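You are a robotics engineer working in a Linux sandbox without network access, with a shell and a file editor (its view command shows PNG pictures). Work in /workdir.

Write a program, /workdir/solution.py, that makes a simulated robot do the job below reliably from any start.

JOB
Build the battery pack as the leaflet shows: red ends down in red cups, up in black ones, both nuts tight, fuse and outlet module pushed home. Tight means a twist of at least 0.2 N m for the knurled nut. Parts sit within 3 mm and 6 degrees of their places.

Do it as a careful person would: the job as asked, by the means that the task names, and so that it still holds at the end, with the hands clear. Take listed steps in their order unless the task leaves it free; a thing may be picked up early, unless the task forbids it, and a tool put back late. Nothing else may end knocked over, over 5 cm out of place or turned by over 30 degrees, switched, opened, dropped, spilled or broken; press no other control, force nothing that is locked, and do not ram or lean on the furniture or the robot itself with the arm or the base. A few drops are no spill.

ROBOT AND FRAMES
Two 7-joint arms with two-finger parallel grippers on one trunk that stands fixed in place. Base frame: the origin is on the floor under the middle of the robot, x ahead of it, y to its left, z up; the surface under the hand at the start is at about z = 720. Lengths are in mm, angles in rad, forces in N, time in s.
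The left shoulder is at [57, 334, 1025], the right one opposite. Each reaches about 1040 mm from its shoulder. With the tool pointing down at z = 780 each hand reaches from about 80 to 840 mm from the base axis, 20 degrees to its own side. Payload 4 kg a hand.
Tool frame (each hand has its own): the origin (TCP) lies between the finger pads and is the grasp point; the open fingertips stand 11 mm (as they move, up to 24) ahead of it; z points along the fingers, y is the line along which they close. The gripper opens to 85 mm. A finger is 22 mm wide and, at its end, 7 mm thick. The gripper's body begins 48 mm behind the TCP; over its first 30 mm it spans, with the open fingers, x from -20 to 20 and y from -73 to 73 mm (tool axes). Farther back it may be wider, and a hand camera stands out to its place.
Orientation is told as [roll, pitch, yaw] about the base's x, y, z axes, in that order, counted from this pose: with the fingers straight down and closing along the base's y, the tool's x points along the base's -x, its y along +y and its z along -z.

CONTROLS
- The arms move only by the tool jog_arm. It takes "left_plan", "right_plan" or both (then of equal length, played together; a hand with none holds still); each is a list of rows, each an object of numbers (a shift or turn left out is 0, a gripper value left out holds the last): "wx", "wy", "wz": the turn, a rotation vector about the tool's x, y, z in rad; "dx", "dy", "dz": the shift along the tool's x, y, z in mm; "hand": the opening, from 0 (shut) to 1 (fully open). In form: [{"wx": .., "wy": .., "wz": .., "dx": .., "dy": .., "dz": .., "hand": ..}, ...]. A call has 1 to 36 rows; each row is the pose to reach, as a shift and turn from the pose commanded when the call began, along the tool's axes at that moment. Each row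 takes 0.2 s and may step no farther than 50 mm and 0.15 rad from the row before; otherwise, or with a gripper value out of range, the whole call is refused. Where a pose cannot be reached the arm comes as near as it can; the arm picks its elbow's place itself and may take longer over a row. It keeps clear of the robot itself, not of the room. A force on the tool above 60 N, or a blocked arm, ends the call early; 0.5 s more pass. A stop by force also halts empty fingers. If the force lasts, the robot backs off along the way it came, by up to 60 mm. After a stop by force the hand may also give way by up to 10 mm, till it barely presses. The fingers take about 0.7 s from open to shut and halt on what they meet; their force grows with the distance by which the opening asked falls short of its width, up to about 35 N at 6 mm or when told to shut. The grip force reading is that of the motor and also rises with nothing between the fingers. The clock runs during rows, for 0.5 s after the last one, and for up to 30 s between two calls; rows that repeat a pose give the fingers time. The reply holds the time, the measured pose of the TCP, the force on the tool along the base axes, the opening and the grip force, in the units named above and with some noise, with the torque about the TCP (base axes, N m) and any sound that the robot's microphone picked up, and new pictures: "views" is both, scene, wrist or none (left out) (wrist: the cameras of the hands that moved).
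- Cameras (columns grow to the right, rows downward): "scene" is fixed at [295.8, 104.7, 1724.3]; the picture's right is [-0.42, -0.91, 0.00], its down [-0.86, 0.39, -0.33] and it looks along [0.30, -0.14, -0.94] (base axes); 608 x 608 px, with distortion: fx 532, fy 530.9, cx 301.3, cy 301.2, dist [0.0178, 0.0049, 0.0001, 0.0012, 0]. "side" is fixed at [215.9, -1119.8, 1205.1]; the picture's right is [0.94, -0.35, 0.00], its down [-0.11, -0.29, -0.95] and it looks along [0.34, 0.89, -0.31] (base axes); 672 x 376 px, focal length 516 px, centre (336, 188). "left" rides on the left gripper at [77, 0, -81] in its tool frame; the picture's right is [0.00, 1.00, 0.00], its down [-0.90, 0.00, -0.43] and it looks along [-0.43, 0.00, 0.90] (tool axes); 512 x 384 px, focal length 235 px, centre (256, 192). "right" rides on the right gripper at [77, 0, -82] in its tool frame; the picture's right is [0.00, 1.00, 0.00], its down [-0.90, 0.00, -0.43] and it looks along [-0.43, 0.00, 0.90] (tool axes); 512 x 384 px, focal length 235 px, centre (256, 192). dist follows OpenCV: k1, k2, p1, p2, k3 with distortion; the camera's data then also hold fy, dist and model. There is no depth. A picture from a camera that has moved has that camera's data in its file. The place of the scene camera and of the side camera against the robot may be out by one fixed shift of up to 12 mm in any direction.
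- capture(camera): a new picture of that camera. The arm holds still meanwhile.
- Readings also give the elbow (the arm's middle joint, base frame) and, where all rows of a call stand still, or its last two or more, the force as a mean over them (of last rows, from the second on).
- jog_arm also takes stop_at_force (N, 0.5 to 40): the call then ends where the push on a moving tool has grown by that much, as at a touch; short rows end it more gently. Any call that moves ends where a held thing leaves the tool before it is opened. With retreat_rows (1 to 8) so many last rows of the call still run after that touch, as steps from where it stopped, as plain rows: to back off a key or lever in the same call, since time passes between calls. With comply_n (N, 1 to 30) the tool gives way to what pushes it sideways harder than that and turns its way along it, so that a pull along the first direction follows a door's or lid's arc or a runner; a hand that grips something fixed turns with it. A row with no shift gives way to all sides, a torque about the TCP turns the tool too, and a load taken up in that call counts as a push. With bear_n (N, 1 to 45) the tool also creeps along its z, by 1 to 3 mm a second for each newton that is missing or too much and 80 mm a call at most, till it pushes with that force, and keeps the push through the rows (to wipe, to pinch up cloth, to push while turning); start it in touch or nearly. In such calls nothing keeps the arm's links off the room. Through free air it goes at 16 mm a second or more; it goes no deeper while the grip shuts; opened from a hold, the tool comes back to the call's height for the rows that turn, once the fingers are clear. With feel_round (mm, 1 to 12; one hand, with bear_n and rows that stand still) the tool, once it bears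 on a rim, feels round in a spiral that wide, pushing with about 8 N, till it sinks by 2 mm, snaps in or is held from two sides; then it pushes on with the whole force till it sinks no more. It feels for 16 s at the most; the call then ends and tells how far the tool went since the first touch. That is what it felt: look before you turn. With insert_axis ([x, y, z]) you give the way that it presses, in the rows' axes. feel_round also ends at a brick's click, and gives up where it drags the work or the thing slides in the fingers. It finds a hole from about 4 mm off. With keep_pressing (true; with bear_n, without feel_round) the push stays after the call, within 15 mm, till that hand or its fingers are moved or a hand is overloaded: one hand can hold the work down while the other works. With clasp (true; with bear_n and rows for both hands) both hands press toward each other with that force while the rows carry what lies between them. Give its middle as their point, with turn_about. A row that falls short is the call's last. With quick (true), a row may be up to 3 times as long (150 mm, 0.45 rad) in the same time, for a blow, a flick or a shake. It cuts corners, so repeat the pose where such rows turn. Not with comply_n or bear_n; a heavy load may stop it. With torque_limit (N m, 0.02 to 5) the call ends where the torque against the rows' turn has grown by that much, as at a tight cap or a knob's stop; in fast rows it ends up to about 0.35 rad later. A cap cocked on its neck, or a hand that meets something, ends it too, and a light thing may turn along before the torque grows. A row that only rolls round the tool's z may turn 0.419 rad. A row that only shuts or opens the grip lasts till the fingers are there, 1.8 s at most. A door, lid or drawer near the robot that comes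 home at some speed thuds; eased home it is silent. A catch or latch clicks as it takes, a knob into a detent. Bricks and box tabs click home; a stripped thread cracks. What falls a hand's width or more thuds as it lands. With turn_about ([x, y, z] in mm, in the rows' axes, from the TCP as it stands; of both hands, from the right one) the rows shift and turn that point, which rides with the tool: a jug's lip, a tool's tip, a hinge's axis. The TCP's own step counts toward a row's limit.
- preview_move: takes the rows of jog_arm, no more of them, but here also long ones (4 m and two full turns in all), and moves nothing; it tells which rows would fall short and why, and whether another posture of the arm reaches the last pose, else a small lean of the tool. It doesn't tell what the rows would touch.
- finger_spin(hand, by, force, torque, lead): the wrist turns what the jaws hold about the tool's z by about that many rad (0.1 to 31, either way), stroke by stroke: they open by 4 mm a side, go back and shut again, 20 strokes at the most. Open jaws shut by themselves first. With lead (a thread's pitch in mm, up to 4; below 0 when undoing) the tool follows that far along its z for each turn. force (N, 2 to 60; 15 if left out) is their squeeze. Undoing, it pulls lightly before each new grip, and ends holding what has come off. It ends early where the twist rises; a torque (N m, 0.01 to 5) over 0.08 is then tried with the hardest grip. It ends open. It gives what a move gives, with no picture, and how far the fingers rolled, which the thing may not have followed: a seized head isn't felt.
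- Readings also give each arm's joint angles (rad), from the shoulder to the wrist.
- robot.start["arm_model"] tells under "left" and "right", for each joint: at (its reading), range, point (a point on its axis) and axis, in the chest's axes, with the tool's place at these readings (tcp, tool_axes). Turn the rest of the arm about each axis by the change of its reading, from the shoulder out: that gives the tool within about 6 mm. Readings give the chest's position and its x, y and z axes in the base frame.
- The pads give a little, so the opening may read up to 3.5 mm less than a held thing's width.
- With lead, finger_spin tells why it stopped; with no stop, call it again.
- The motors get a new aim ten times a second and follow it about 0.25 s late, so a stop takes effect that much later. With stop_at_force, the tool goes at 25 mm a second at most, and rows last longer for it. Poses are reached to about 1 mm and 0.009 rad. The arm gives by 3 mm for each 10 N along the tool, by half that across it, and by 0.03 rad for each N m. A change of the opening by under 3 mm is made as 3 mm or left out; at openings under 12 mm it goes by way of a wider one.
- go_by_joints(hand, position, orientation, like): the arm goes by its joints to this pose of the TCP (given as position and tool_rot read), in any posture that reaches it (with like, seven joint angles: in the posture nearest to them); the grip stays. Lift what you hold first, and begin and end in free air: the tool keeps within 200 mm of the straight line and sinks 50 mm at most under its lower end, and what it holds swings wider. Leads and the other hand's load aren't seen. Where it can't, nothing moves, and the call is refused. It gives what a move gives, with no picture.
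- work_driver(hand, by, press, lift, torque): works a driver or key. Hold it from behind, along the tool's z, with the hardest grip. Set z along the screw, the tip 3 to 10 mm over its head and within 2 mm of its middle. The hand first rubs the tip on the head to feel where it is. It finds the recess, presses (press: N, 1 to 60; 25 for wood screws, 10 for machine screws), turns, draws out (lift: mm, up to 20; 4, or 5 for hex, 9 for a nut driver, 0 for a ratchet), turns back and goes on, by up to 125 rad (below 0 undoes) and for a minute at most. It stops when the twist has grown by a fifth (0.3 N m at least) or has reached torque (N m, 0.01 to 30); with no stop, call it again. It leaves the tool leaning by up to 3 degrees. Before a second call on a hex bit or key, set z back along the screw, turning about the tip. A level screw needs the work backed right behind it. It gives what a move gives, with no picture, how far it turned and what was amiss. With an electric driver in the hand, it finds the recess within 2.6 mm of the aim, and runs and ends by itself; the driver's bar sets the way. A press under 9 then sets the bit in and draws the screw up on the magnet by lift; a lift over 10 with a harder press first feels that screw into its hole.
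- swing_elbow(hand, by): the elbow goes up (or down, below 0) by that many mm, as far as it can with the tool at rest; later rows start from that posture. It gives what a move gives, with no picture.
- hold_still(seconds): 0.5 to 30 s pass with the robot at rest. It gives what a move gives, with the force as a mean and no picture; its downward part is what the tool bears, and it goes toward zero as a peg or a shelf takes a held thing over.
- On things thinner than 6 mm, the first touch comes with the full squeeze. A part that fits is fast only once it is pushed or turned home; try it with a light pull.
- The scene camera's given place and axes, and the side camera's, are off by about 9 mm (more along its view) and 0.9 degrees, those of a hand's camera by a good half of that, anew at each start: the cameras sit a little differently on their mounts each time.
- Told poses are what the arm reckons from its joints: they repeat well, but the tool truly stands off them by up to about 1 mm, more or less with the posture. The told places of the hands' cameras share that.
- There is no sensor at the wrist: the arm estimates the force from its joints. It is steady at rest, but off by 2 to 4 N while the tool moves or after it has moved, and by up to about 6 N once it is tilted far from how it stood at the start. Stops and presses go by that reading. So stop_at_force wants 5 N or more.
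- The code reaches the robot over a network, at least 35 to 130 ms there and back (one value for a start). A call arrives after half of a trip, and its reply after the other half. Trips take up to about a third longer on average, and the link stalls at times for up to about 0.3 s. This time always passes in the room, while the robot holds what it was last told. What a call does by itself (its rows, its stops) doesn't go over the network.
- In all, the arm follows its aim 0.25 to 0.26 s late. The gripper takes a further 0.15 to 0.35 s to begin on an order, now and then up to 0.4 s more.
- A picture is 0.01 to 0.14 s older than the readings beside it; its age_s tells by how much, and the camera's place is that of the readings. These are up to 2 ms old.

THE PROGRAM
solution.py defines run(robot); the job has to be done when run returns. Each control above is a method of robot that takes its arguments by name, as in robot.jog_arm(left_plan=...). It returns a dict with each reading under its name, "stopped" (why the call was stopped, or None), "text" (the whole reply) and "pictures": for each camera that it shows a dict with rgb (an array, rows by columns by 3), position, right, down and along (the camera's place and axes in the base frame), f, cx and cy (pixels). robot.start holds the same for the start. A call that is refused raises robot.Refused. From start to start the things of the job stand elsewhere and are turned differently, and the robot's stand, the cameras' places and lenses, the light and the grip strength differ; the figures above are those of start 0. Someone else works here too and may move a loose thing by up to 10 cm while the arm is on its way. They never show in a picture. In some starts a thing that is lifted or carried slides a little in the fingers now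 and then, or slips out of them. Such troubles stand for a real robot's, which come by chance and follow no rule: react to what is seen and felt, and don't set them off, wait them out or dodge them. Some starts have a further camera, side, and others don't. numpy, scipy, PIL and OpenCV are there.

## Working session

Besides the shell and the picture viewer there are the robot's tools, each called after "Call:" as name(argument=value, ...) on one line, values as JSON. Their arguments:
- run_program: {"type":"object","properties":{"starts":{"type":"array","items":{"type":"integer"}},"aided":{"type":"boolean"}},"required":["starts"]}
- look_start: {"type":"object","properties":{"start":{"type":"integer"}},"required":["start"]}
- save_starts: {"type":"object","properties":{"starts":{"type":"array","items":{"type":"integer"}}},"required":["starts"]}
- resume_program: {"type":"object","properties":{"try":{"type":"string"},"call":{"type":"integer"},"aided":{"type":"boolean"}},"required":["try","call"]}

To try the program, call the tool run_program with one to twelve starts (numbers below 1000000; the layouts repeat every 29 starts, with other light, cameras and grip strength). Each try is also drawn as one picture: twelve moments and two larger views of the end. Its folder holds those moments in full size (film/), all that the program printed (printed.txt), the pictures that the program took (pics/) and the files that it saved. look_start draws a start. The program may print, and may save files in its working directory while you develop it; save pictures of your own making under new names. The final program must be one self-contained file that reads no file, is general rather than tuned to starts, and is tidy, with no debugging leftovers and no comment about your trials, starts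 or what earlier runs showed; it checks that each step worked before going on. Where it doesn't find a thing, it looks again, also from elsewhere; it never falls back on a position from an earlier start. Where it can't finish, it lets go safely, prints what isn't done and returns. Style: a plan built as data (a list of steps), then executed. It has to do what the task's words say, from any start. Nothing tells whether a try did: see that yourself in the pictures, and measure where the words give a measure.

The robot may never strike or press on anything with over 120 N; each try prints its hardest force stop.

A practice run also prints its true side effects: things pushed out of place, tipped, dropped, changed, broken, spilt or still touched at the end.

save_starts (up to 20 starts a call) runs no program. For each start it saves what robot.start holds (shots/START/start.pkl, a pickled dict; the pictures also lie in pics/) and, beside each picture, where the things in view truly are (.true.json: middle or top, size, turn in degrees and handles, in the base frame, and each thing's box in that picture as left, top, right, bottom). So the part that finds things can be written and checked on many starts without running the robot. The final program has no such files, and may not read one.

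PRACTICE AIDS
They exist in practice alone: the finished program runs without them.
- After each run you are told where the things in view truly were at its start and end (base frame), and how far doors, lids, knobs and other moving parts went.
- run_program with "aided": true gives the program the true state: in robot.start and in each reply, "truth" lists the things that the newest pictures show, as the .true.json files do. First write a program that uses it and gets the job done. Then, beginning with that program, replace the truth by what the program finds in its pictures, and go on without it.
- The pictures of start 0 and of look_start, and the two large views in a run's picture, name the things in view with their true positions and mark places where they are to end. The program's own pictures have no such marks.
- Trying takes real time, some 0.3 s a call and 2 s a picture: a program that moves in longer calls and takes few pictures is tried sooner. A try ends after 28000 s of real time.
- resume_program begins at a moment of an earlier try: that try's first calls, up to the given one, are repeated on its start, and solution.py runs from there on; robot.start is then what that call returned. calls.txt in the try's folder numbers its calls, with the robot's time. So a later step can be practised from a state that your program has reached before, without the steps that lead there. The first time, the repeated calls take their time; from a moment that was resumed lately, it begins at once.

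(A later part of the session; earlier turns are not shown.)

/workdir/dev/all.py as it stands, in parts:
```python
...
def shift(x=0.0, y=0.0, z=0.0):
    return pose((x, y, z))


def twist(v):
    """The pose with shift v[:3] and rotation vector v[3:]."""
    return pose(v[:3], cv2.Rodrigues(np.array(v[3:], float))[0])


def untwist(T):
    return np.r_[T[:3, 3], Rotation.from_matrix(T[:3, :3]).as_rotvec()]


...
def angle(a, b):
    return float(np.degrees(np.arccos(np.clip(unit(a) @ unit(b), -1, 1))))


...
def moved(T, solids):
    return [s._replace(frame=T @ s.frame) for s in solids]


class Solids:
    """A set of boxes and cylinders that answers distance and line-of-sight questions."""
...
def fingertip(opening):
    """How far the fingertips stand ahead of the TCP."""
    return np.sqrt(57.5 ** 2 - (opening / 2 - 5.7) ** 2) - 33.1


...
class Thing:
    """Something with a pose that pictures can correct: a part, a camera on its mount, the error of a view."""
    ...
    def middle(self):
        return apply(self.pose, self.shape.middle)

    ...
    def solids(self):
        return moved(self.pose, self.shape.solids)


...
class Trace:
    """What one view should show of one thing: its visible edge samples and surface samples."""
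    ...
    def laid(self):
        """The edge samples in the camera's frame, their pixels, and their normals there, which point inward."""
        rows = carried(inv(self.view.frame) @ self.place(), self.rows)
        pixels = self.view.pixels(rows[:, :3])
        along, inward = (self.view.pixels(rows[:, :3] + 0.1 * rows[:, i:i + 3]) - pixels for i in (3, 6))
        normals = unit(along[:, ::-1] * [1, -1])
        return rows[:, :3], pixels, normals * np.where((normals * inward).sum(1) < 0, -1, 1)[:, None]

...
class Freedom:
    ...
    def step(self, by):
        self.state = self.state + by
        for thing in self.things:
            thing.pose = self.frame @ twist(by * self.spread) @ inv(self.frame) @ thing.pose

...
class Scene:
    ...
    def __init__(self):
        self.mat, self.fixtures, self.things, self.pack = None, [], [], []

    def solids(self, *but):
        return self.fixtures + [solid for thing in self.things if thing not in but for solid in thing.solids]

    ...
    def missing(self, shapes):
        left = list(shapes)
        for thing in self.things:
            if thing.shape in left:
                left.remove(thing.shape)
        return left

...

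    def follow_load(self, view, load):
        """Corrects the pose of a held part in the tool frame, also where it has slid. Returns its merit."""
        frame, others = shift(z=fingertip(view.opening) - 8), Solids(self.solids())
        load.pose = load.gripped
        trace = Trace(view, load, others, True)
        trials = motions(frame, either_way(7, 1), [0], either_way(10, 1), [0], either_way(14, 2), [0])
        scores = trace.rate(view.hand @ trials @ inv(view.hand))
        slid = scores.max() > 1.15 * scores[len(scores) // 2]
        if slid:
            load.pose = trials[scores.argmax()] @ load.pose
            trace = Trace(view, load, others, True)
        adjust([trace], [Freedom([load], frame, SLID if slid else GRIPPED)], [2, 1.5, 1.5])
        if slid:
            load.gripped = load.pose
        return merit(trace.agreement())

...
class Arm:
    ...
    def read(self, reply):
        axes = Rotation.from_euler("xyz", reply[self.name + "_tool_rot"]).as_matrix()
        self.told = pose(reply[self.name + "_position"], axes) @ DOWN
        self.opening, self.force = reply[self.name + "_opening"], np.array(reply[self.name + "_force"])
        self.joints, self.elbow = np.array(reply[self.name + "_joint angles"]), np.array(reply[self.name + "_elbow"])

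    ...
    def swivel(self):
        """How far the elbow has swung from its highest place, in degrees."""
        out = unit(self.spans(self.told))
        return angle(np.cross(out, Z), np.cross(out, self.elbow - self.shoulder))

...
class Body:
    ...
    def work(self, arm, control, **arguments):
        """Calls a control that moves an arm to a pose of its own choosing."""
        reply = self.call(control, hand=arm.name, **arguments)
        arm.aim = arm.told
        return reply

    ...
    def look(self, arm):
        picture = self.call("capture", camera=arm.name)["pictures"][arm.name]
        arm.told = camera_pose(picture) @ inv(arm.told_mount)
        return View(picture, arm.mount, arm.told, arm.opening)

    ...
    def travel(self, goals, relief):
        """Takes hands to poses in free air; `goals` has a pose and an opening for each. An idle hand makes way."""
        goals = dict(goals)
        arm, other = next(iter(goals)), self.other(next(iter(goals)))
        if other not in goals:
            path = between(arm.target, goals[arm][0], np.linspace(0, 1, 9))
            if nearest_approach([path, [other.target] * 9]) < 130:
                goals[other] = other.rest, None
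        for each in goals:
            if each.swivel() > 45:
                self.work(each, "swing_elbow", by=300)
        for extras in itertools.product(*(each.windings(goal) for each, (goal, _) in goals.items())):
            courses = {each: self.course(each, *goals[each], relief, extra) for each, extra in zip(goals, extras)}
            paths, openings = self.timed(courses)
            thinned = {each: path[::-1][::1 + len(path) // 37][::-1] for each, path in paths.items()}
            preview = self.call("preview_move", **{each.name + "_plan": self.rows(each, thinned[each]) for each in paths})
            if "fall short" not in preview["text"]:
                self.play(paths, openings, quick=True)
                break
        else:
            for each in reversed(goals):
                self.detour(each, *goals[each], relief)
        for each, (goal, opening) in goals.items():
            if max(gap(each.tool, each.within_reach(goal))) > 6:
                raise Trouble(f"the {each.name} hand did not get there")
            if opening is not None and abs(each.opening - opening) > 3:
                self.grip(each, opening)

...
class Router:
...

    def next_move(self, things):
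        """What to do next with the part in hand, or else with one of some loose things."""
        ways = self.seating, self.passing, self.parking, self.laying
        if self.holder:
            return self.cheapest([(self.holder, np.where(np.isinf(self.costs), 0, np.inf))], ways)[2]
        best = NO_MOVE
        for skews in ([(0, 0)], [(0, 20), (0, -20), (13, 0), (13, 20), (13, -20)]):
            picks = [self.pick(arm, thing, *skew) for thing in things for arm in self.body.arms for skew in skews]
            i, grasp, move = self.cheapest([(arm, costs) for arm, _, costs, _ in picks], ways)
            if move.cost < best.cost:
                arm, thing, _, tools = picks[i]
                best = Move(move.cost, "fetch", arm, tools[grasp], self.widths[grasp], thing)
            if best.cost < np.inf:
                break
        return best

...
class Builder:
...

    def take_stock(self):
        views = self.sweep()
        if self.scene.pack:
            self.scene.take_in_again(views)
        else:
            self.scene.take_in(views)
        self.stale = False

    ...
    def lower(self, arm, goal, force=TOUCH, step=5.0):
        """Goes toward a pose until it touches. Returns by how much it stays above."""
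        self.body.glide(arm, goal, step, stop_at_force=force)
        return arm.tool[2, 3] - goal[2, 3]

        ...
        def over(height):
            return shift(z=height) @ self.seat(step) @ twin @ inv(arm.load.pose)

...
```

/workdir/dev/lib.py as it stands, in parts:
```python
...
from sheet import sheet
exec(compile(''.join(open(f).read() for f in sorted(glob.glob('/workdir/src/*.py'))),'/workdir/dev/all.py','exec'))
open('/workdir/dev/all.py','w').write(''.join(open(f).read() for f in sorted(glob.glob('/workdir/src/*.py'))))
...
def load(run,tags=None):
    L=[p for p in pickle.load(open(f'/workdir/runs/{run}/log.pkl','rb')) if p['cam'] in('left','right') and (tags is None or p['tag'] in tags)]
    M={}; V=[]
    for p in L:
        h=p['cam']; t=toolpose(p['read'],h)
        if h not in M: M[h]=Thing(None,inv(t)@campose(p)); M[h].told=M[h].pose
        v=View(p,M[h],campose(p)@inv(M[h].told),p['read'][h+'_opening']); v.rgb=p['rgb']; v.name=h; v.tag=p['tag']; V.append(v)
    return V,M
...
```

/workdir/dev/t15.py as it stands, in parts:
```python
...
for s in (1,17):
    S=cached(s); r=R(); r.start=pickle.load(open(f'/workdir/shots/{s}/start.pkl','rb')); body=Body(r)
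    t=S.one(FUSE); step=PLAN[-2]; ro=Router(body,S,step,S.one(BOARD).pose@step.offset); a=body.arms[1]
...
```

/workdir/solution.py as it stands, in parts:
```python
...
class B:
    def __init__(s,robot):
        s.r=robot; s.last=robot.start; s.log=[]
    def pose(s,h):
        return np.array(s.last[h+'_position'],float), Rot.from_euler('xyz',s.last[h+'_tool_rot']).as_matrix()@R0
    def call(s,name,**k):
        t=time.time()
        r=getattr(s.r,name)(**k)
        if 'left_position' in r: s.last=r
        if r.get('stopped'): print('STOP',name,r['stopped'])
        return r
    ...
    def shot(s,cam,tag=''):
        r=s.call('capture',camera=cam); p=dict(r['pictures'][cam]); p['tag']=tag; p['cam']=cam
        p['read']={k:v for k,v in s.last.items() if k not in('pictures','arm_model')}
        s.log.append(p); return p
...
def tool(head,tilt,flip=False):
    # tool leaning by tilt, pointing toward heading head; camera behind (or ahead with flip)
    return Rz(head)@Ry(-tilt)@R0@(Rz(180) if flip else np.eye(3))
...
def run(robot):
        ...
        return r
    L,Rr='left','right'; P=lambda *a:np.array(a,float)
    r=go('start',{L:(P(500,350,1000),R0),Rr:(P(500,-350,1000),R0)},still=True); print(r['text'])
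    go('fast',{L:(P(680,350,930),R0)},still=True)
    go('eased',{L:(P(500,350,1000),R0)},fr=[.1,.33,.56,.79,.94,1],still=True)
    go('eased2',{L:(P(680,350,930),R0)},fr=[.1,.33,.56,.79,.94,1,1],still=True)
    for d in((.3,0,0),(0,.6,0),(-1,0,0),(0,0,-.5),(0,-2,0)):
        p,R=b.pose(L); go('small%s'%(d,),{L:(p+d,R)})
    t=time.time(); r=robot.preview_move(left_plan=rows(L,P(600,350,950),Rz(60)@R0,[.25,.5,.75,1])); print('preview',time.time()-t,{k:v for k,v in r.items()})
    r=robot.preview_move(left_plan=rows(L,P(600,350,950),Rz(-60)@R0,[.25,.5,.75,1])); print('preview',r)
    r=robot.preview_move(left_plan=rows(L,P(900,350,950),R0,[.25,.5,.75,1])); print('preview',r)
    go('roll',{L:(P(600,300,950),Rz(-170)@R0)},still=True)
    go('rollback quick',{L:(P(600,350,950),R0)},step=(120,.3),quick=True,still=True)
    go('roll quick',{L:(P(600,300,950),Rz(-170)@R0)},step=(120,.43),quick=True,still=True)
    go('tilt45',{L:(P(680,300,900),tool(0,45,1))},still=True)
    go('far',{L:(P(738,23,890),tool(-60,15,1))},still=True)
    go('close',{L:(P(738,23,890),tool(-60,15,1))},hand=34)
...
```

```bash
cd /workdir; cat > dev/probe.py <<'E'


# ===== development probe =====
import pickle, time, os, traceback, builtins, base64, zlib
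np.set_printoptions(precision=2, suppress=True, linewidth=220)
LOG = open('log.txt', 'w')
def log(*a):
    LOG.write(' '.join(map(str, a)) + '\n'); LOG.flush()
def print(*a):
    log('!!', *a); builtins.print(*a)
SH = {s.name: s for s in PARTS}
P = dict(n=0, clock=0, pic=None, k=0, b=None)
def tw(T):
    v = untwist(T); return np.r_[v[:3], np.degrees(v[3:])].round(2)
def dump_state(b):
    S = b.scene
    if not S.mat: return None
    th = lambda t: (t.shape.name, t.pose, t.askew, t.gripped)
    return dict(n=P['n'], mat=S.mat.pose, fixtures=[tuple(f) for f in S.fixtures], things=[th(t) for t in S.things],
                pack=[S.things.index(t) for t in S.pack], fitted={k: S.things.index(t) for k, t in b.fitted.items() if t in S.things}, stale=b.stale,
                arms=[dict(mount=a.mount.pose, aim=a.aim, told=a.told, error=a.error, load=th(a.load) if a.load else None, width=a.width, opening=a.opening) for a in b.body.arms])
def restore(b, d, told=False):
    S = b.scene
    def th(e):
        t = Thing(SH[e[0]], e[1]); t.askew, t.gripped = e[2:]; return t
    S.mat = Thing(MAT, d['mat']); S.fixtures = [Solid(*f) for f in d['fixtures']]; S.things = [th(e) for e in d['things']]
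    S.pack = [S.things[i] for i in d['pack']]; b.fitted = {k: S.things[i] for k, i in d['fitted'].items()}; b.stale = d['stale']; P['n'] = d['n']
    for a, e in zip(b.body.arms, d['arms']):
        a.mount.pose, a.aim, a.error, a.width = e['mount'], e['aim'], e['error'], e['width']; a.load = th(e['load']) if e['load'] else None
        if told: a.told, a.opening = e['told'], e['opening']
def wrap(cls, name):
    def deco(f):
        old = getattr(cls, name)
        setattr(cls, name, lambda *a, **k: f(old, *a, **k))
    return deco
def save(name, obj):
    with open(name, 'ab') as f: pickle.dump(obj, f)
@wrap(Body, 'call')
def _(old, self, control, **k):
    before = {a: a.told for a in self.arms}; P['n'] += 1
    try: r = old(self, control, **k)
    except Trouble as e: log('   #%d' % P['n'], control, 'REFUSED', e); raise
    if control == 'capture':
        P['pic'] = r['pictures'][k['camera']]; return r
    if control == 'preview_move':
        if 'fall short' in r['text']: log('   preview', r['text'][:300])
        return r
    P['clock'] = r['clock']
    opts = {x: (np.round(y, 2).tolist() if not isinstance(y, str) else y) for x, y in k.items() if not x.endswith('_plan')}
    out = '   #%d t%.1f %s %s' % (P['n'], r['clock'], control[:11], opts or '')
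    for a in self.arms:
        rows = k.get(a.name + '_plan')
        if rows or k.get('hand') == a.name:
            err = ''
            if rows:
                w = a.aim @ twist([rows[-1].get(x, 0) for x in ('dx', 'dy', 'dz', 'wx', 'wy', 'wz')])
                err = 'r%d e%s/%.2f' % (len(rows), (a.told[:3, 3] - w[:3, 3]).round(1), gap(w, a.told)[1])
            out += ' %s %s %s F%s o%.1f' % (a.name[0].upper(), a.told[:3, 3].round(1), err, a.force, a.opening)
            if k.get('quick'): out += ' q7 %.1f sw %.0f' % (a.joints[6], a.swivel())
    log(out)
    extra = [l for l in r['text'].split('\n') if not any(l.startswith(x) for x in ('left_', 'right_', 'clock', 'chest'))]
    if r['stopped'] or control != 'jog_arm' or 'bear_n' in k or any(w in r['text'] for w in ('sound', 'click', 'thud', 'crack', 'hear')):
        log('      stopped:', r['stopped'], '| text:', ' / '.join(extra)[:700], '| keys', [x for x in r if not x.startswith(('left', 'right', 'chest')) and x not in ('text', 'stopped', 'clock', 'pictures')])
    return r
@wrap(Body, 'look')
def _(old, self, arm):
    v = old(self, arm); v.rgb = P['pic']['rgb']; P['k'] += 1; v.k = P['k']; P['view'] = v
    pic = dict(P['pic']); pic['rgb'] = cv2.imencode('.png', v.rgb)[1]
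    save('views.pkl', dict(k=v.k, n=P['n'], arm=arm.name, pic=pic, tool=v.tool, opening=v.opening, state=dump_state(P['b'])))
    return v
def overlay(view, traces, label):
    im = cv2.resize(view.rgb, None, fx=2, fy=2, interpolation=cv2.INTER_CUBIC)
    for t in traces:
        for q in (t.laid()[1] + .5) * 2 - .5:
            x, y = int(round(q[0])), int(round(q[1]))
            if 0 < x < 1024 and 0 < y < 768: im[y, x] = (0, 255, 255) if t.carried_along else (255, 0, 255)
    cv2.putText(im, label, (5, 22), 0, 0.7, (255, 255, 0), 2)
    cv2.imwrite('g%03d.jpg' % view.k, im[..., ::-1], [1, 92])
@wrap(Scene, 'follow')
def _(old, self, view, things, *a, **k):
    p = things[0].pose; m = old(self, view, things, *a, **k)
    log('   v%d follow %s merit %.2f moved %s %.2f err %s' % (view.k, things[0].shape.name, m, (things[0].pose[:3, 3] - p[:3, 3]).round(2), gap(p, things[0].pose)[1], tw(view.error.pose)[:3])); return m
@wrap(Scene, 'follow_load')
def _(old, self, view, load, *a, **k):
    g = load.gripped; m = old(self, view, load, *a, **k); f = shift(z=fingertip(view.opening) - 8)
    log('   v%d load %s merit %.2f off %s %s' % (view.k, load.shape.name, m, tw(inv(f) @ load.pose @ inv(g) @ f), 'SLID' if g is not load.gripped else '')); return m
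@wrap(Builder, 'glance')
def _(old, self, arm, things, *a, **k):
    try: return old(self, arm, things, *a, **k)
    finally:
        v = P['view']; hid = moved(v.hand @ arm.load.pose, arm.load.shape.solids) if arm.load else []
        tr = [Trace(v, t, Solids(self.scene.solids(t) + hid)) for t in things] + ([Trace(v, arm.load, Solids(self.scene.solids()), True)] if arm.load else [])
        overlay(v, [t for t in tr if len(t.rows)], '%d %s' % (v.k, P.get('step', '')))
@wrap(Router, 'next_move')
def _(old, self, *a):
    t = time.process_time(); m = old(self, *a)
    if m.kind: log(' MOVE', m.kind, m.arm.name, 'cost %.1f' % m.cost, m.tool[:3, 3].round(1), 'z', m.tool[:3, 2], 'y', m.tool[:3, 1], m.width, '%.1fs' % (time.process_time() - t))
    return m
@wrap(Builder, 'advance')
def _(old, self, step):
    if P.get('step') != step.name: log('STEP', step.name, 't%.0f' % P['clock'], 'call', P['n'])
    P['step'] = step.name; save('states.pkl', dump_state(self)); return old(self, step)
@wrap(Builder, 'take_stock')
def _(old, self):
    old(self); S = self.scene
    log('STOCK missing', [s.name for s in S.missing(PARTS)], ' '.join('%s%s%s' % (t.shape.name[:4], t.middle.round().astype(int), '' if t.pose[2, 2] > .99 else '/%.0f' % angle(t.pose[:3, 2], Z)) for t in S.things))
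    if P.get('hook'): P.pop('hook')(self)
@wrap(Builder, '__init__')
def _(old, self, robot):
    if RESUME:
        start0, state = pickle.loads(zlib.decompress(base64.b64decode(RESUME)))
        class R0: start = start0
        old(self, R0); self.body.robot = robot
        restore(self, state, True)
        if 'left_position' in robot.start:
            for a in self.body.arms: a.read(robot.start)
    else:
        old(self, robot)
        st = dict(robot.start); st['pictures'] = {c: {x: y for x, y in p.items() if x != 'rgb'} for c, p in st['pictures'].items()}; P['start'] = st
    save('start.pkl', P.get('start') or start0)
    P['b'] = self
_run = run
def run(robot):
    global PLAN
    s = PRINTS.get(tuple(robot.start.get('left_position', ())) + tuple(robot.start.get('right_position', ())))
    log('start', s, os.path.exists('/workdir/src'))
    try: experiment(s, robot)
    except Exception: log(traceback.format_exc()); builtins.print(traceback.format_exc()[-900:])
    log('END t%.0f calls %d' % (P['clock'], P['n'])); builtins.print('END t%.0f calls %d' % (P['clock'], P['n']))
def only(*names):
    PLAN[:] = [st for st in PLAN if any(st.name.startswith(n) for n in names)]
def experiment(s, robot): _run(robot)
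RESUME = None
E
cat > dev/build.py <<'E'
import sys,glob,pickle,os,base64,zlib
src=''.join(open(f).read() for f in sorted(glob.glob('/workdir/src/*.py')))
def items(f):
    out=[]
    with open(f,'rb') as h:
        while True:
            try: out.append(pickle.load(h))
            except EOFError: return out
if __name__=='__main__':
    if len(sys.argv)>1:
        pf='/workdir/dev/prints.pkl'
        pr=pickle.load(open(pf,'rb')) if os.path.exists(pf) else {}
        for d in glob.glob('/workdir/shots/*/start.pkl'):
            n=int(d.split('/')[-2])
            if n not in pr.values(): st=pickle.load(open(d,'rb')); pr[tuple(map(float,st['left_position']))+tuple(map(float,st['right_position']))]=n
        pickle.dump(pr,open(pf,'wb'))
        src+=open('/workdir/dev/probe.py').read()+'PRINTS = %r\n'%pr
        if sys.argv[1]!='-': src+=open('/workdir/dev/'+sys.argv[1]).read()
        if len(sys.argv)>2:
            run,n=sys.argv[2],int(sys.argv[3]); st=[s for s in items(f'/workdir/runs/{run}/states.pkl') if s and s['n']==n][-1]
            src+='RESUME = %r\n'%base64.b64encode(zlib.compress(pickle.dumps((items(f'/workdir/runs/{run}/start.pkl')[0],st))))
    open('/workdir/solution.py','w').write(src); compile(src,'solution.py','exec')
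E
cat > dev/x1.py <<'E'
def experiment(s, robot):
    if s == 0: only('cell 1', 'cell 2', 'cell 3')
    if s == 3: only('sleeve', 'holder', 'red')
    if s == 4:
        only('nut 2')
        def screw(self, arm, step, over):
            self.lower(arm, over(step.entry - 4), step=2)
            for by in (6, 20):
                self.body.work(arm, "finger_spin", by=by, force=20, torque=0.35, lead=1.0)
                v = self.body.look(arm); overlay(v, [], 'spun')
        PLAN[0] = PLAN[0]._replace(action=screw)
    if s == 13:
        only('fuse', 'outlet')
        def hook(b): b.scene.pack = [b.scene.one(BOARD)]
        P['hook'] = hook
    _run(robot)
E
python dev/build.py x1.py; python -c "
import pickle; print(len(pickle.load(open('dev/prints.pkl','rb'))))"
```

```text
40
```

Call:
run_program(starts=[0,3,4,13])

```text
start 0: the program ran to its end; ended at 4 s after 2 calls; force stops 0; side effects: none; picture: runs/008_start0/film.png
truly, at the start (base frame, mm): lithium cell middle [638.0, 276.0, 764.0], turned 136.0 degrees; lithium cell middle [821.0, 348.0, 764.0], turned -117.0 degrees; lithium cell middle [576.0, 271.0, 764.0], turned -151.0 degrees; lithium cell middle [624.0, 120.0, 764.0], turned -120.0 degrees; lithium cell middle [499.0, 244.0, 764.0], turned 104.0 degrees; lithium cell middle [566.0, 393.0, 729.0], turned -179.0 degrees; lithium cell middle [806.0, 218.0, 764.0], turned -4.0 degrees; lithium cell middle [799.0, 10.0, 764.0], turned 70.0 degrees; spacer sleeve middle [625.0, 207.0, 760.0], turned -143.0 degrees; spacer sleeve middle [760.0, 234.0, 760.0], turned -135.0 degrees; cell holder middle [550.0, 90.0, 750.0], turned -90.0 degrees; red link middle [770.0, -200.0, 737.0], turned -90.0 degrees; blue link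 middle [750.0, -327.0, 737.0], turned 114.0 degrees; black link middle [603.0, -222.0, 737.0], turned 171.0 degrees; protection board middle [670.0, -300.0, 752.0], turned -90.0 degrees; knurled nut middle [550.0, -70.0, 739.0], turned -90.0 degrees
truly, at the end (base frame, mm): lithium cell middle [638.0, 276.0, 764.0], turned 136.0 degrees; lithium cell middle [821.0, 348.0, 764.0], turned -117.0 degrees; lithium cell middle [576.0, 271.0, 764.0], turned -151.0 degrees; lithium cell middle [624.0, 120.0, 764.0], turned -120.0 degrees; lithium cell middle [499.0, 244.0, 764.0], turned 104.0 degrees; lithium cell middle [566.0, 393.0, 729.0], turned -179.0 degrees; lithium cell middle [806.0, 218.0, 764.0], turned -4.0 degrees; lithium cell middle [799.0, 10.0, 764.0], turned 70.0 degrees; spacer sleeve middle [625.0, 207.0, 760.0], turned -143.0 degrees; spacer sleeve middle [760.0, 234.0, 760.0], turned -135.0 degrees; cell holder middle [550.0, 90.0, 750.0], turned -90.0 degrees; red link middle [770.0, -200.0, 737.0], turned -90.0 degrees; blue link middle [750.0, -327.0, 737.0], turned 114.0 degrees; black link middle [603.0, -222.0, 737.0], turned 171.0 degrees; protection board middle [670.0, -300.0, 752.0], turned -90.0 degrees; knurled nut middle [550.0, -70.0, 739.0], turned -90.0 degrees
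y, 2).tolist() if not isinstance(y, str) else y) for x, y in k.items() if not x.endswith('_plan')}
                ~~~~~~~~^^^^^^
    return _wrapfunc(a, 'round', decimals=decimals, out=out)
    return _wrapit(obj, method, *args, **kwds)
    result = getattr(arr, method)(*args, **kwds)
numpy._core._exceptions._UFuncOutputCastingError: Cannot cast ufunc 'multiply' output from dtype('float64') to dtype('bool') with casting rule 'same_kind'

END t4 calls 2

start 3: the program ran to its end; ended at 4 s after 2 calls; force stops 0; side effects: none; picture: runs/008_start3/film.png
truly, at the start (base frame, mm): lithium cell middle [656.0, 180.0, 764.0], turned -65.0 degrees; lithium cell middle [864.0, 73.0, 729.0], turned 89.0 degrees; lithium cell middle [637.0, 144.0, 764.0], turned 5.0 degrees; lithium cell middle [637.0, -46.0, 764.0], turned -92.0 degrees; lithium cell middle [630.0, 58.0, 764.0], turned -161.0 degrees; lithium cell middle [741.0, 195.0, 764.0], turned -122.0 degrees; lithium cell middle [556.0, 251.0, 764.0], turned -39.0 degrees; lithium cell middle [845.0, -205.0, 752.0], turned 54.0 degrees; spacer sleeve middle [744.0, 62.0, 760.0], turned -58.0 degrees; spacer sleeve middle [615.0, 94.0, 760.0], turned 140.0 degrees; cell holder middle [550.0, -10.0, 750.0], turned -90.0 degrees; red link middle [718.0, -271.0, 737.0], turned 75.0 degrees; blue link middle [751.0, -371.0, 737.0], turned 79.0 degrees; black link middle [770.0, -440.0, 737.0], turned -90.0 degrees; protection board middle [670.0, -400.0, 752.0], turned -90.0 degrees; knurled nut middle [821.0, -314.0, 739.0], turned -10.0 degrees
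truly, at the end (base frame, mm): lithium cell middle [656.0, 180.0, 764.0], turned -65.0 degrees; lithium cell middle [864.0, 73.0, 729.0], turned 89.0 degrees; lithium cell middle [637.0, 144.0, 764.0], turned 5.0 degrees; lithium cell middle [637.0, -46.0, 764.0], turned -92.0 degrees; lithium cell middle [630.0, 58.0, 764.0], turned -161.0 degrees; lithium cell middle [741.0, 195.0, 764.0], turned -122.0 degrees; lithium cell middle [556.0, 251.0, 764.0], turned -39.0 degrees; lithium cell middle [845.0, -205.0, 752.0], turned 54.0 degrees; spacer sleeve middle [744.0, 62.0, 760.0], turned -58.0 degrees; spacer sleeve middle [615.0, 94.0, 760.0], turned 140.0 degrees; cell holder middle [550.0, -10.0, 750.0], turned -90.0 degrees; red link middle [718.0, -271.0, 737.0], turned 75.0 degrees; blue link middle [751.0, -371.0, 737.0], turned 79.0 degrees; black link middle [770.0, -440.0, 737.0], turned -90.0 degrees; protection board middle [670.0, -400.0, 752.0], turned -90.0 degrees; knurled nut middle [821.0, -314.0, 739.0], turned -10.0 degrees
y, 2).tolist() if not isinstance(y, str) else y) for x, y in k.items() if not x.endswith('_plan')}
                ~~~~~~~~^^^^^^
    return _wrapfunc(a, 'round', decimals=decimals, out=out)
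    return _wrapit(obj, method, *args, **kwds)
    result = getattr(arr, method)(*args, **kwds)
numpy._core._exceptions._UFuncOutputCastingError: Cannot cast ufunc 'multiply' output from dtype('float64') to dtype('bool') with casting rule 'same_kind'

END t4 calls 2

start 4: the program ran to its end; ended at 6 s after 3 calls; force stops 0; side effects: none; picture: runs/008_start4/film.png
truly, at the start (base frame, mm): lithium cell middle [629.0, 290.0, 764.0], turned 81.0 degrees; lithium cell middle [503.0, 188.0, 764.0], turned -132.0 degrees; lithium cell middle [809.0, 122.0, 764.0], turned 0.0 degrees; lithium cell middle [614.0, -92.0, 764.0], turned 45.0 degrees; lithium cell middle [866.0, 239.0, 729.0], turned -87.0 degrees; lithium cell middle [580.0, 209.0, 764.0], turned -87.0 degrees; lithium cell middle [651.0, 179.0, 764.0], turned -133.0 degrees; lithium cell middle [824.0, -4.0, 764.0], turned -18.0 degrees; spacer sleeve middle [497.0, 128.0, 760.0], turned 66.0 degrees; spacer sleeve middle [643.0, 112.0, 760.0], turned -68.0 degrees; cell holder middle [550.0, 40.0, 750.0], turned -90.0 degrees; red link middle [736.0, -227.0, 737.0], turned -152.0 degrees; blue link middle [770.0, -320.0, 737.0], turned -90.0 degrees; black link middle [770.0, -390.0, 737.0], turned -90.0 degrees; protection board middle [670.0, -350.0, 752.0], turned -90.0 degrees; knurled nut middle [564.0, -223.0, 739.0], turned -2.0 degrees
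truly, at the end (base frame, mm): lithium cell middle [629.0, 290.0, 764.0], turned 81.0 degrees; lithium cell middle [503.0, 188.0, 764.0], turned -132.0 degrees; lithium cell middle [809.0, 122.0, 764.0], turned 0.0 degrees; lithium cell middle [614.0, -92.0, 764.0], turned 45.0 degrees; lithium cell middle [866.0, 239.0, 729.0], turned -87.0 degrees; lithium cell middle [580.0, 209.0, 764.0], turned -87.0 degrees; lithium cell middle [651.0, 179.0, 764.0], turned -133.0 degrees; lithium cell middle [824.0, -4.0, 764.0], turned -18.0 degrees; spacer sleeve middle [497.0, 128.0, 760.0], turned 66.0 degrees; spacer sleeve middle [643.0, 112.0, 760.0], turned -68.0 degrees; cell holder middle [550.0, 40.0, 750.0], turned -90.0 degrees; red link middle [736.0, -227.0, 737.0], turned -152.0 degrees; blue link middle [770.0, -320.0, 737.0], turned -90.0 degrees; black link middle [770.0, -390.0, 737.0], turned -90.0 degrees; protection board middle [670.0, -350.0, 752.0], turned -90.0 degrees; knurled nut middle [564.0, -223.0, 739.0], turned -2.0 degrees
y, 2).tolist() if not isinstance(y, str) else y) for x, y in k.items() if not x.endswith('_plan')}
                ~~~~~~~~^^^^^^
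    return _wrapfunc(a, 'round', decimals=decimals, out=out)
    return _wrapit(obj, method, *args, **kwds)
    result = getattr(arr, method)(*args, **kwds)
numpy._core._exceptions._UFuncOutputCastingError: Cannot cast ufunc 'multiply' output from dtype('float64') to dtype('bool') with casting rule 'same_kind'

END t6 calls 3

start 13: the program ran to its end; ended at 4 s after 2 calls; force stops 0; side effects: none; picture: runs/008_start13/film.png
truly, at the start (base frame, mm): lithium cell middle [741.0, 205.0, 764.0], turned -135.0 degrees; lithium cell middle [640.0, 385.0, 764.0], turned 58.0 degrees; lithium cell middle [806.0, 359.0, 764.0], turned -36.0 degrees; lithium cell middle [638.0, 147.0, 764.0], turned 141.0 degrees; lithium cell middle [577.0, 256.0, 764.0], turned -91.0 degrees; lithium cell middle [866.0, 311.0, 729.0], turned 88.0 degrees; lithium cell middle [729.0, 397.0, 764.0], turned 144.0 degrees; lithium cell middle [871.0, -25.0, 752.0], turned 23.0 degrees; spacer sleeve middle [532.0, 263.0, 760.0], turned 90.0 degrees; spacer sleeve middle [651.0, 282.0, 760.0], turned 113.0 degrees; cell holder middle [550.0, 140.0, 750.0], turned -90.0 degrees; red link middle [770.0, -150.0, 737.0], turned -90.0 degrees; blue link middle [770.0, -220.0, 737.0], turned -90.0 degrees; black link middle [770.0, -290.0, 737.0], turned -90.0 degrees; protection board middle [670.0, -250.0, 752.0], turned -90.0 degrees; knurled nut middle [550.0, -20.0, 739.0], turned -90.0 degrees
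truly, at the end (base frame, mm): lithium cell middle [741.0, 205.0, 764.0], turned -135.0 degrees; lithium cell middle [640.0, 385.0, 764.0], turned 58.0 degrees; lithium cell middle [806.0, 359.0, 764.0], turned -36.0 degrees; lithium cell middle [638.0, 147.0, 764.0], turned 141.0 degrees; lithium cell middle [577.0, 256.0, 764.0], turned -91.0 degrees; lithium cell middle [866.0, 311.0, 729.0], turned 88.0 degrees; lithium cell middle [729.0, 397.0, 764.0], turned 144.0 degrees; lithium cell middle [871.0, -25.0, 752.0], turned 23.0 degrees; spacer sleeve middle [532.0, 263.0, 760.0], turned 90.0 degrees; spacer sleeve middle [651.0, 282.0, 760.0], turned 113.0 degrees; cell holder middle [550.0, 140.0, 750.0], turned -90.0 degrees; red link middle [770.0, -150.0, 737.0], turned -90.0 degrees; blue link middle [770.0, -220.0, 737.0], turned -90.0 degrees; black link middle [770.0, -290.0, 737.0], turned -90.0 degrees; protection board middle [670.0, -250.0, 752.0], turned -90.0 degrees; knurled nut middle [550.0, -20.0, 739.0], turned -90.0 degrees
y, 2).tolist() if not isinstance(y, str) else y) for x, y in k.items() if not x.endswith('_plan')}
                ~~~~~~~~^^^^^^
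    return _wrapfunc(a, 'round', decimals=decimals, out=out)
    return _wrapit(obj, method, *args, **kwds)
    result = getattr(arr, method)(*args, **kwds)
numpy._core._exceptions._UFuncOutputCastingError: Cannot cast ufunc 'multiply' output from dtype('float64') to dtype('bool') with casting rule 'same_kind'

END t4 calls 2
```

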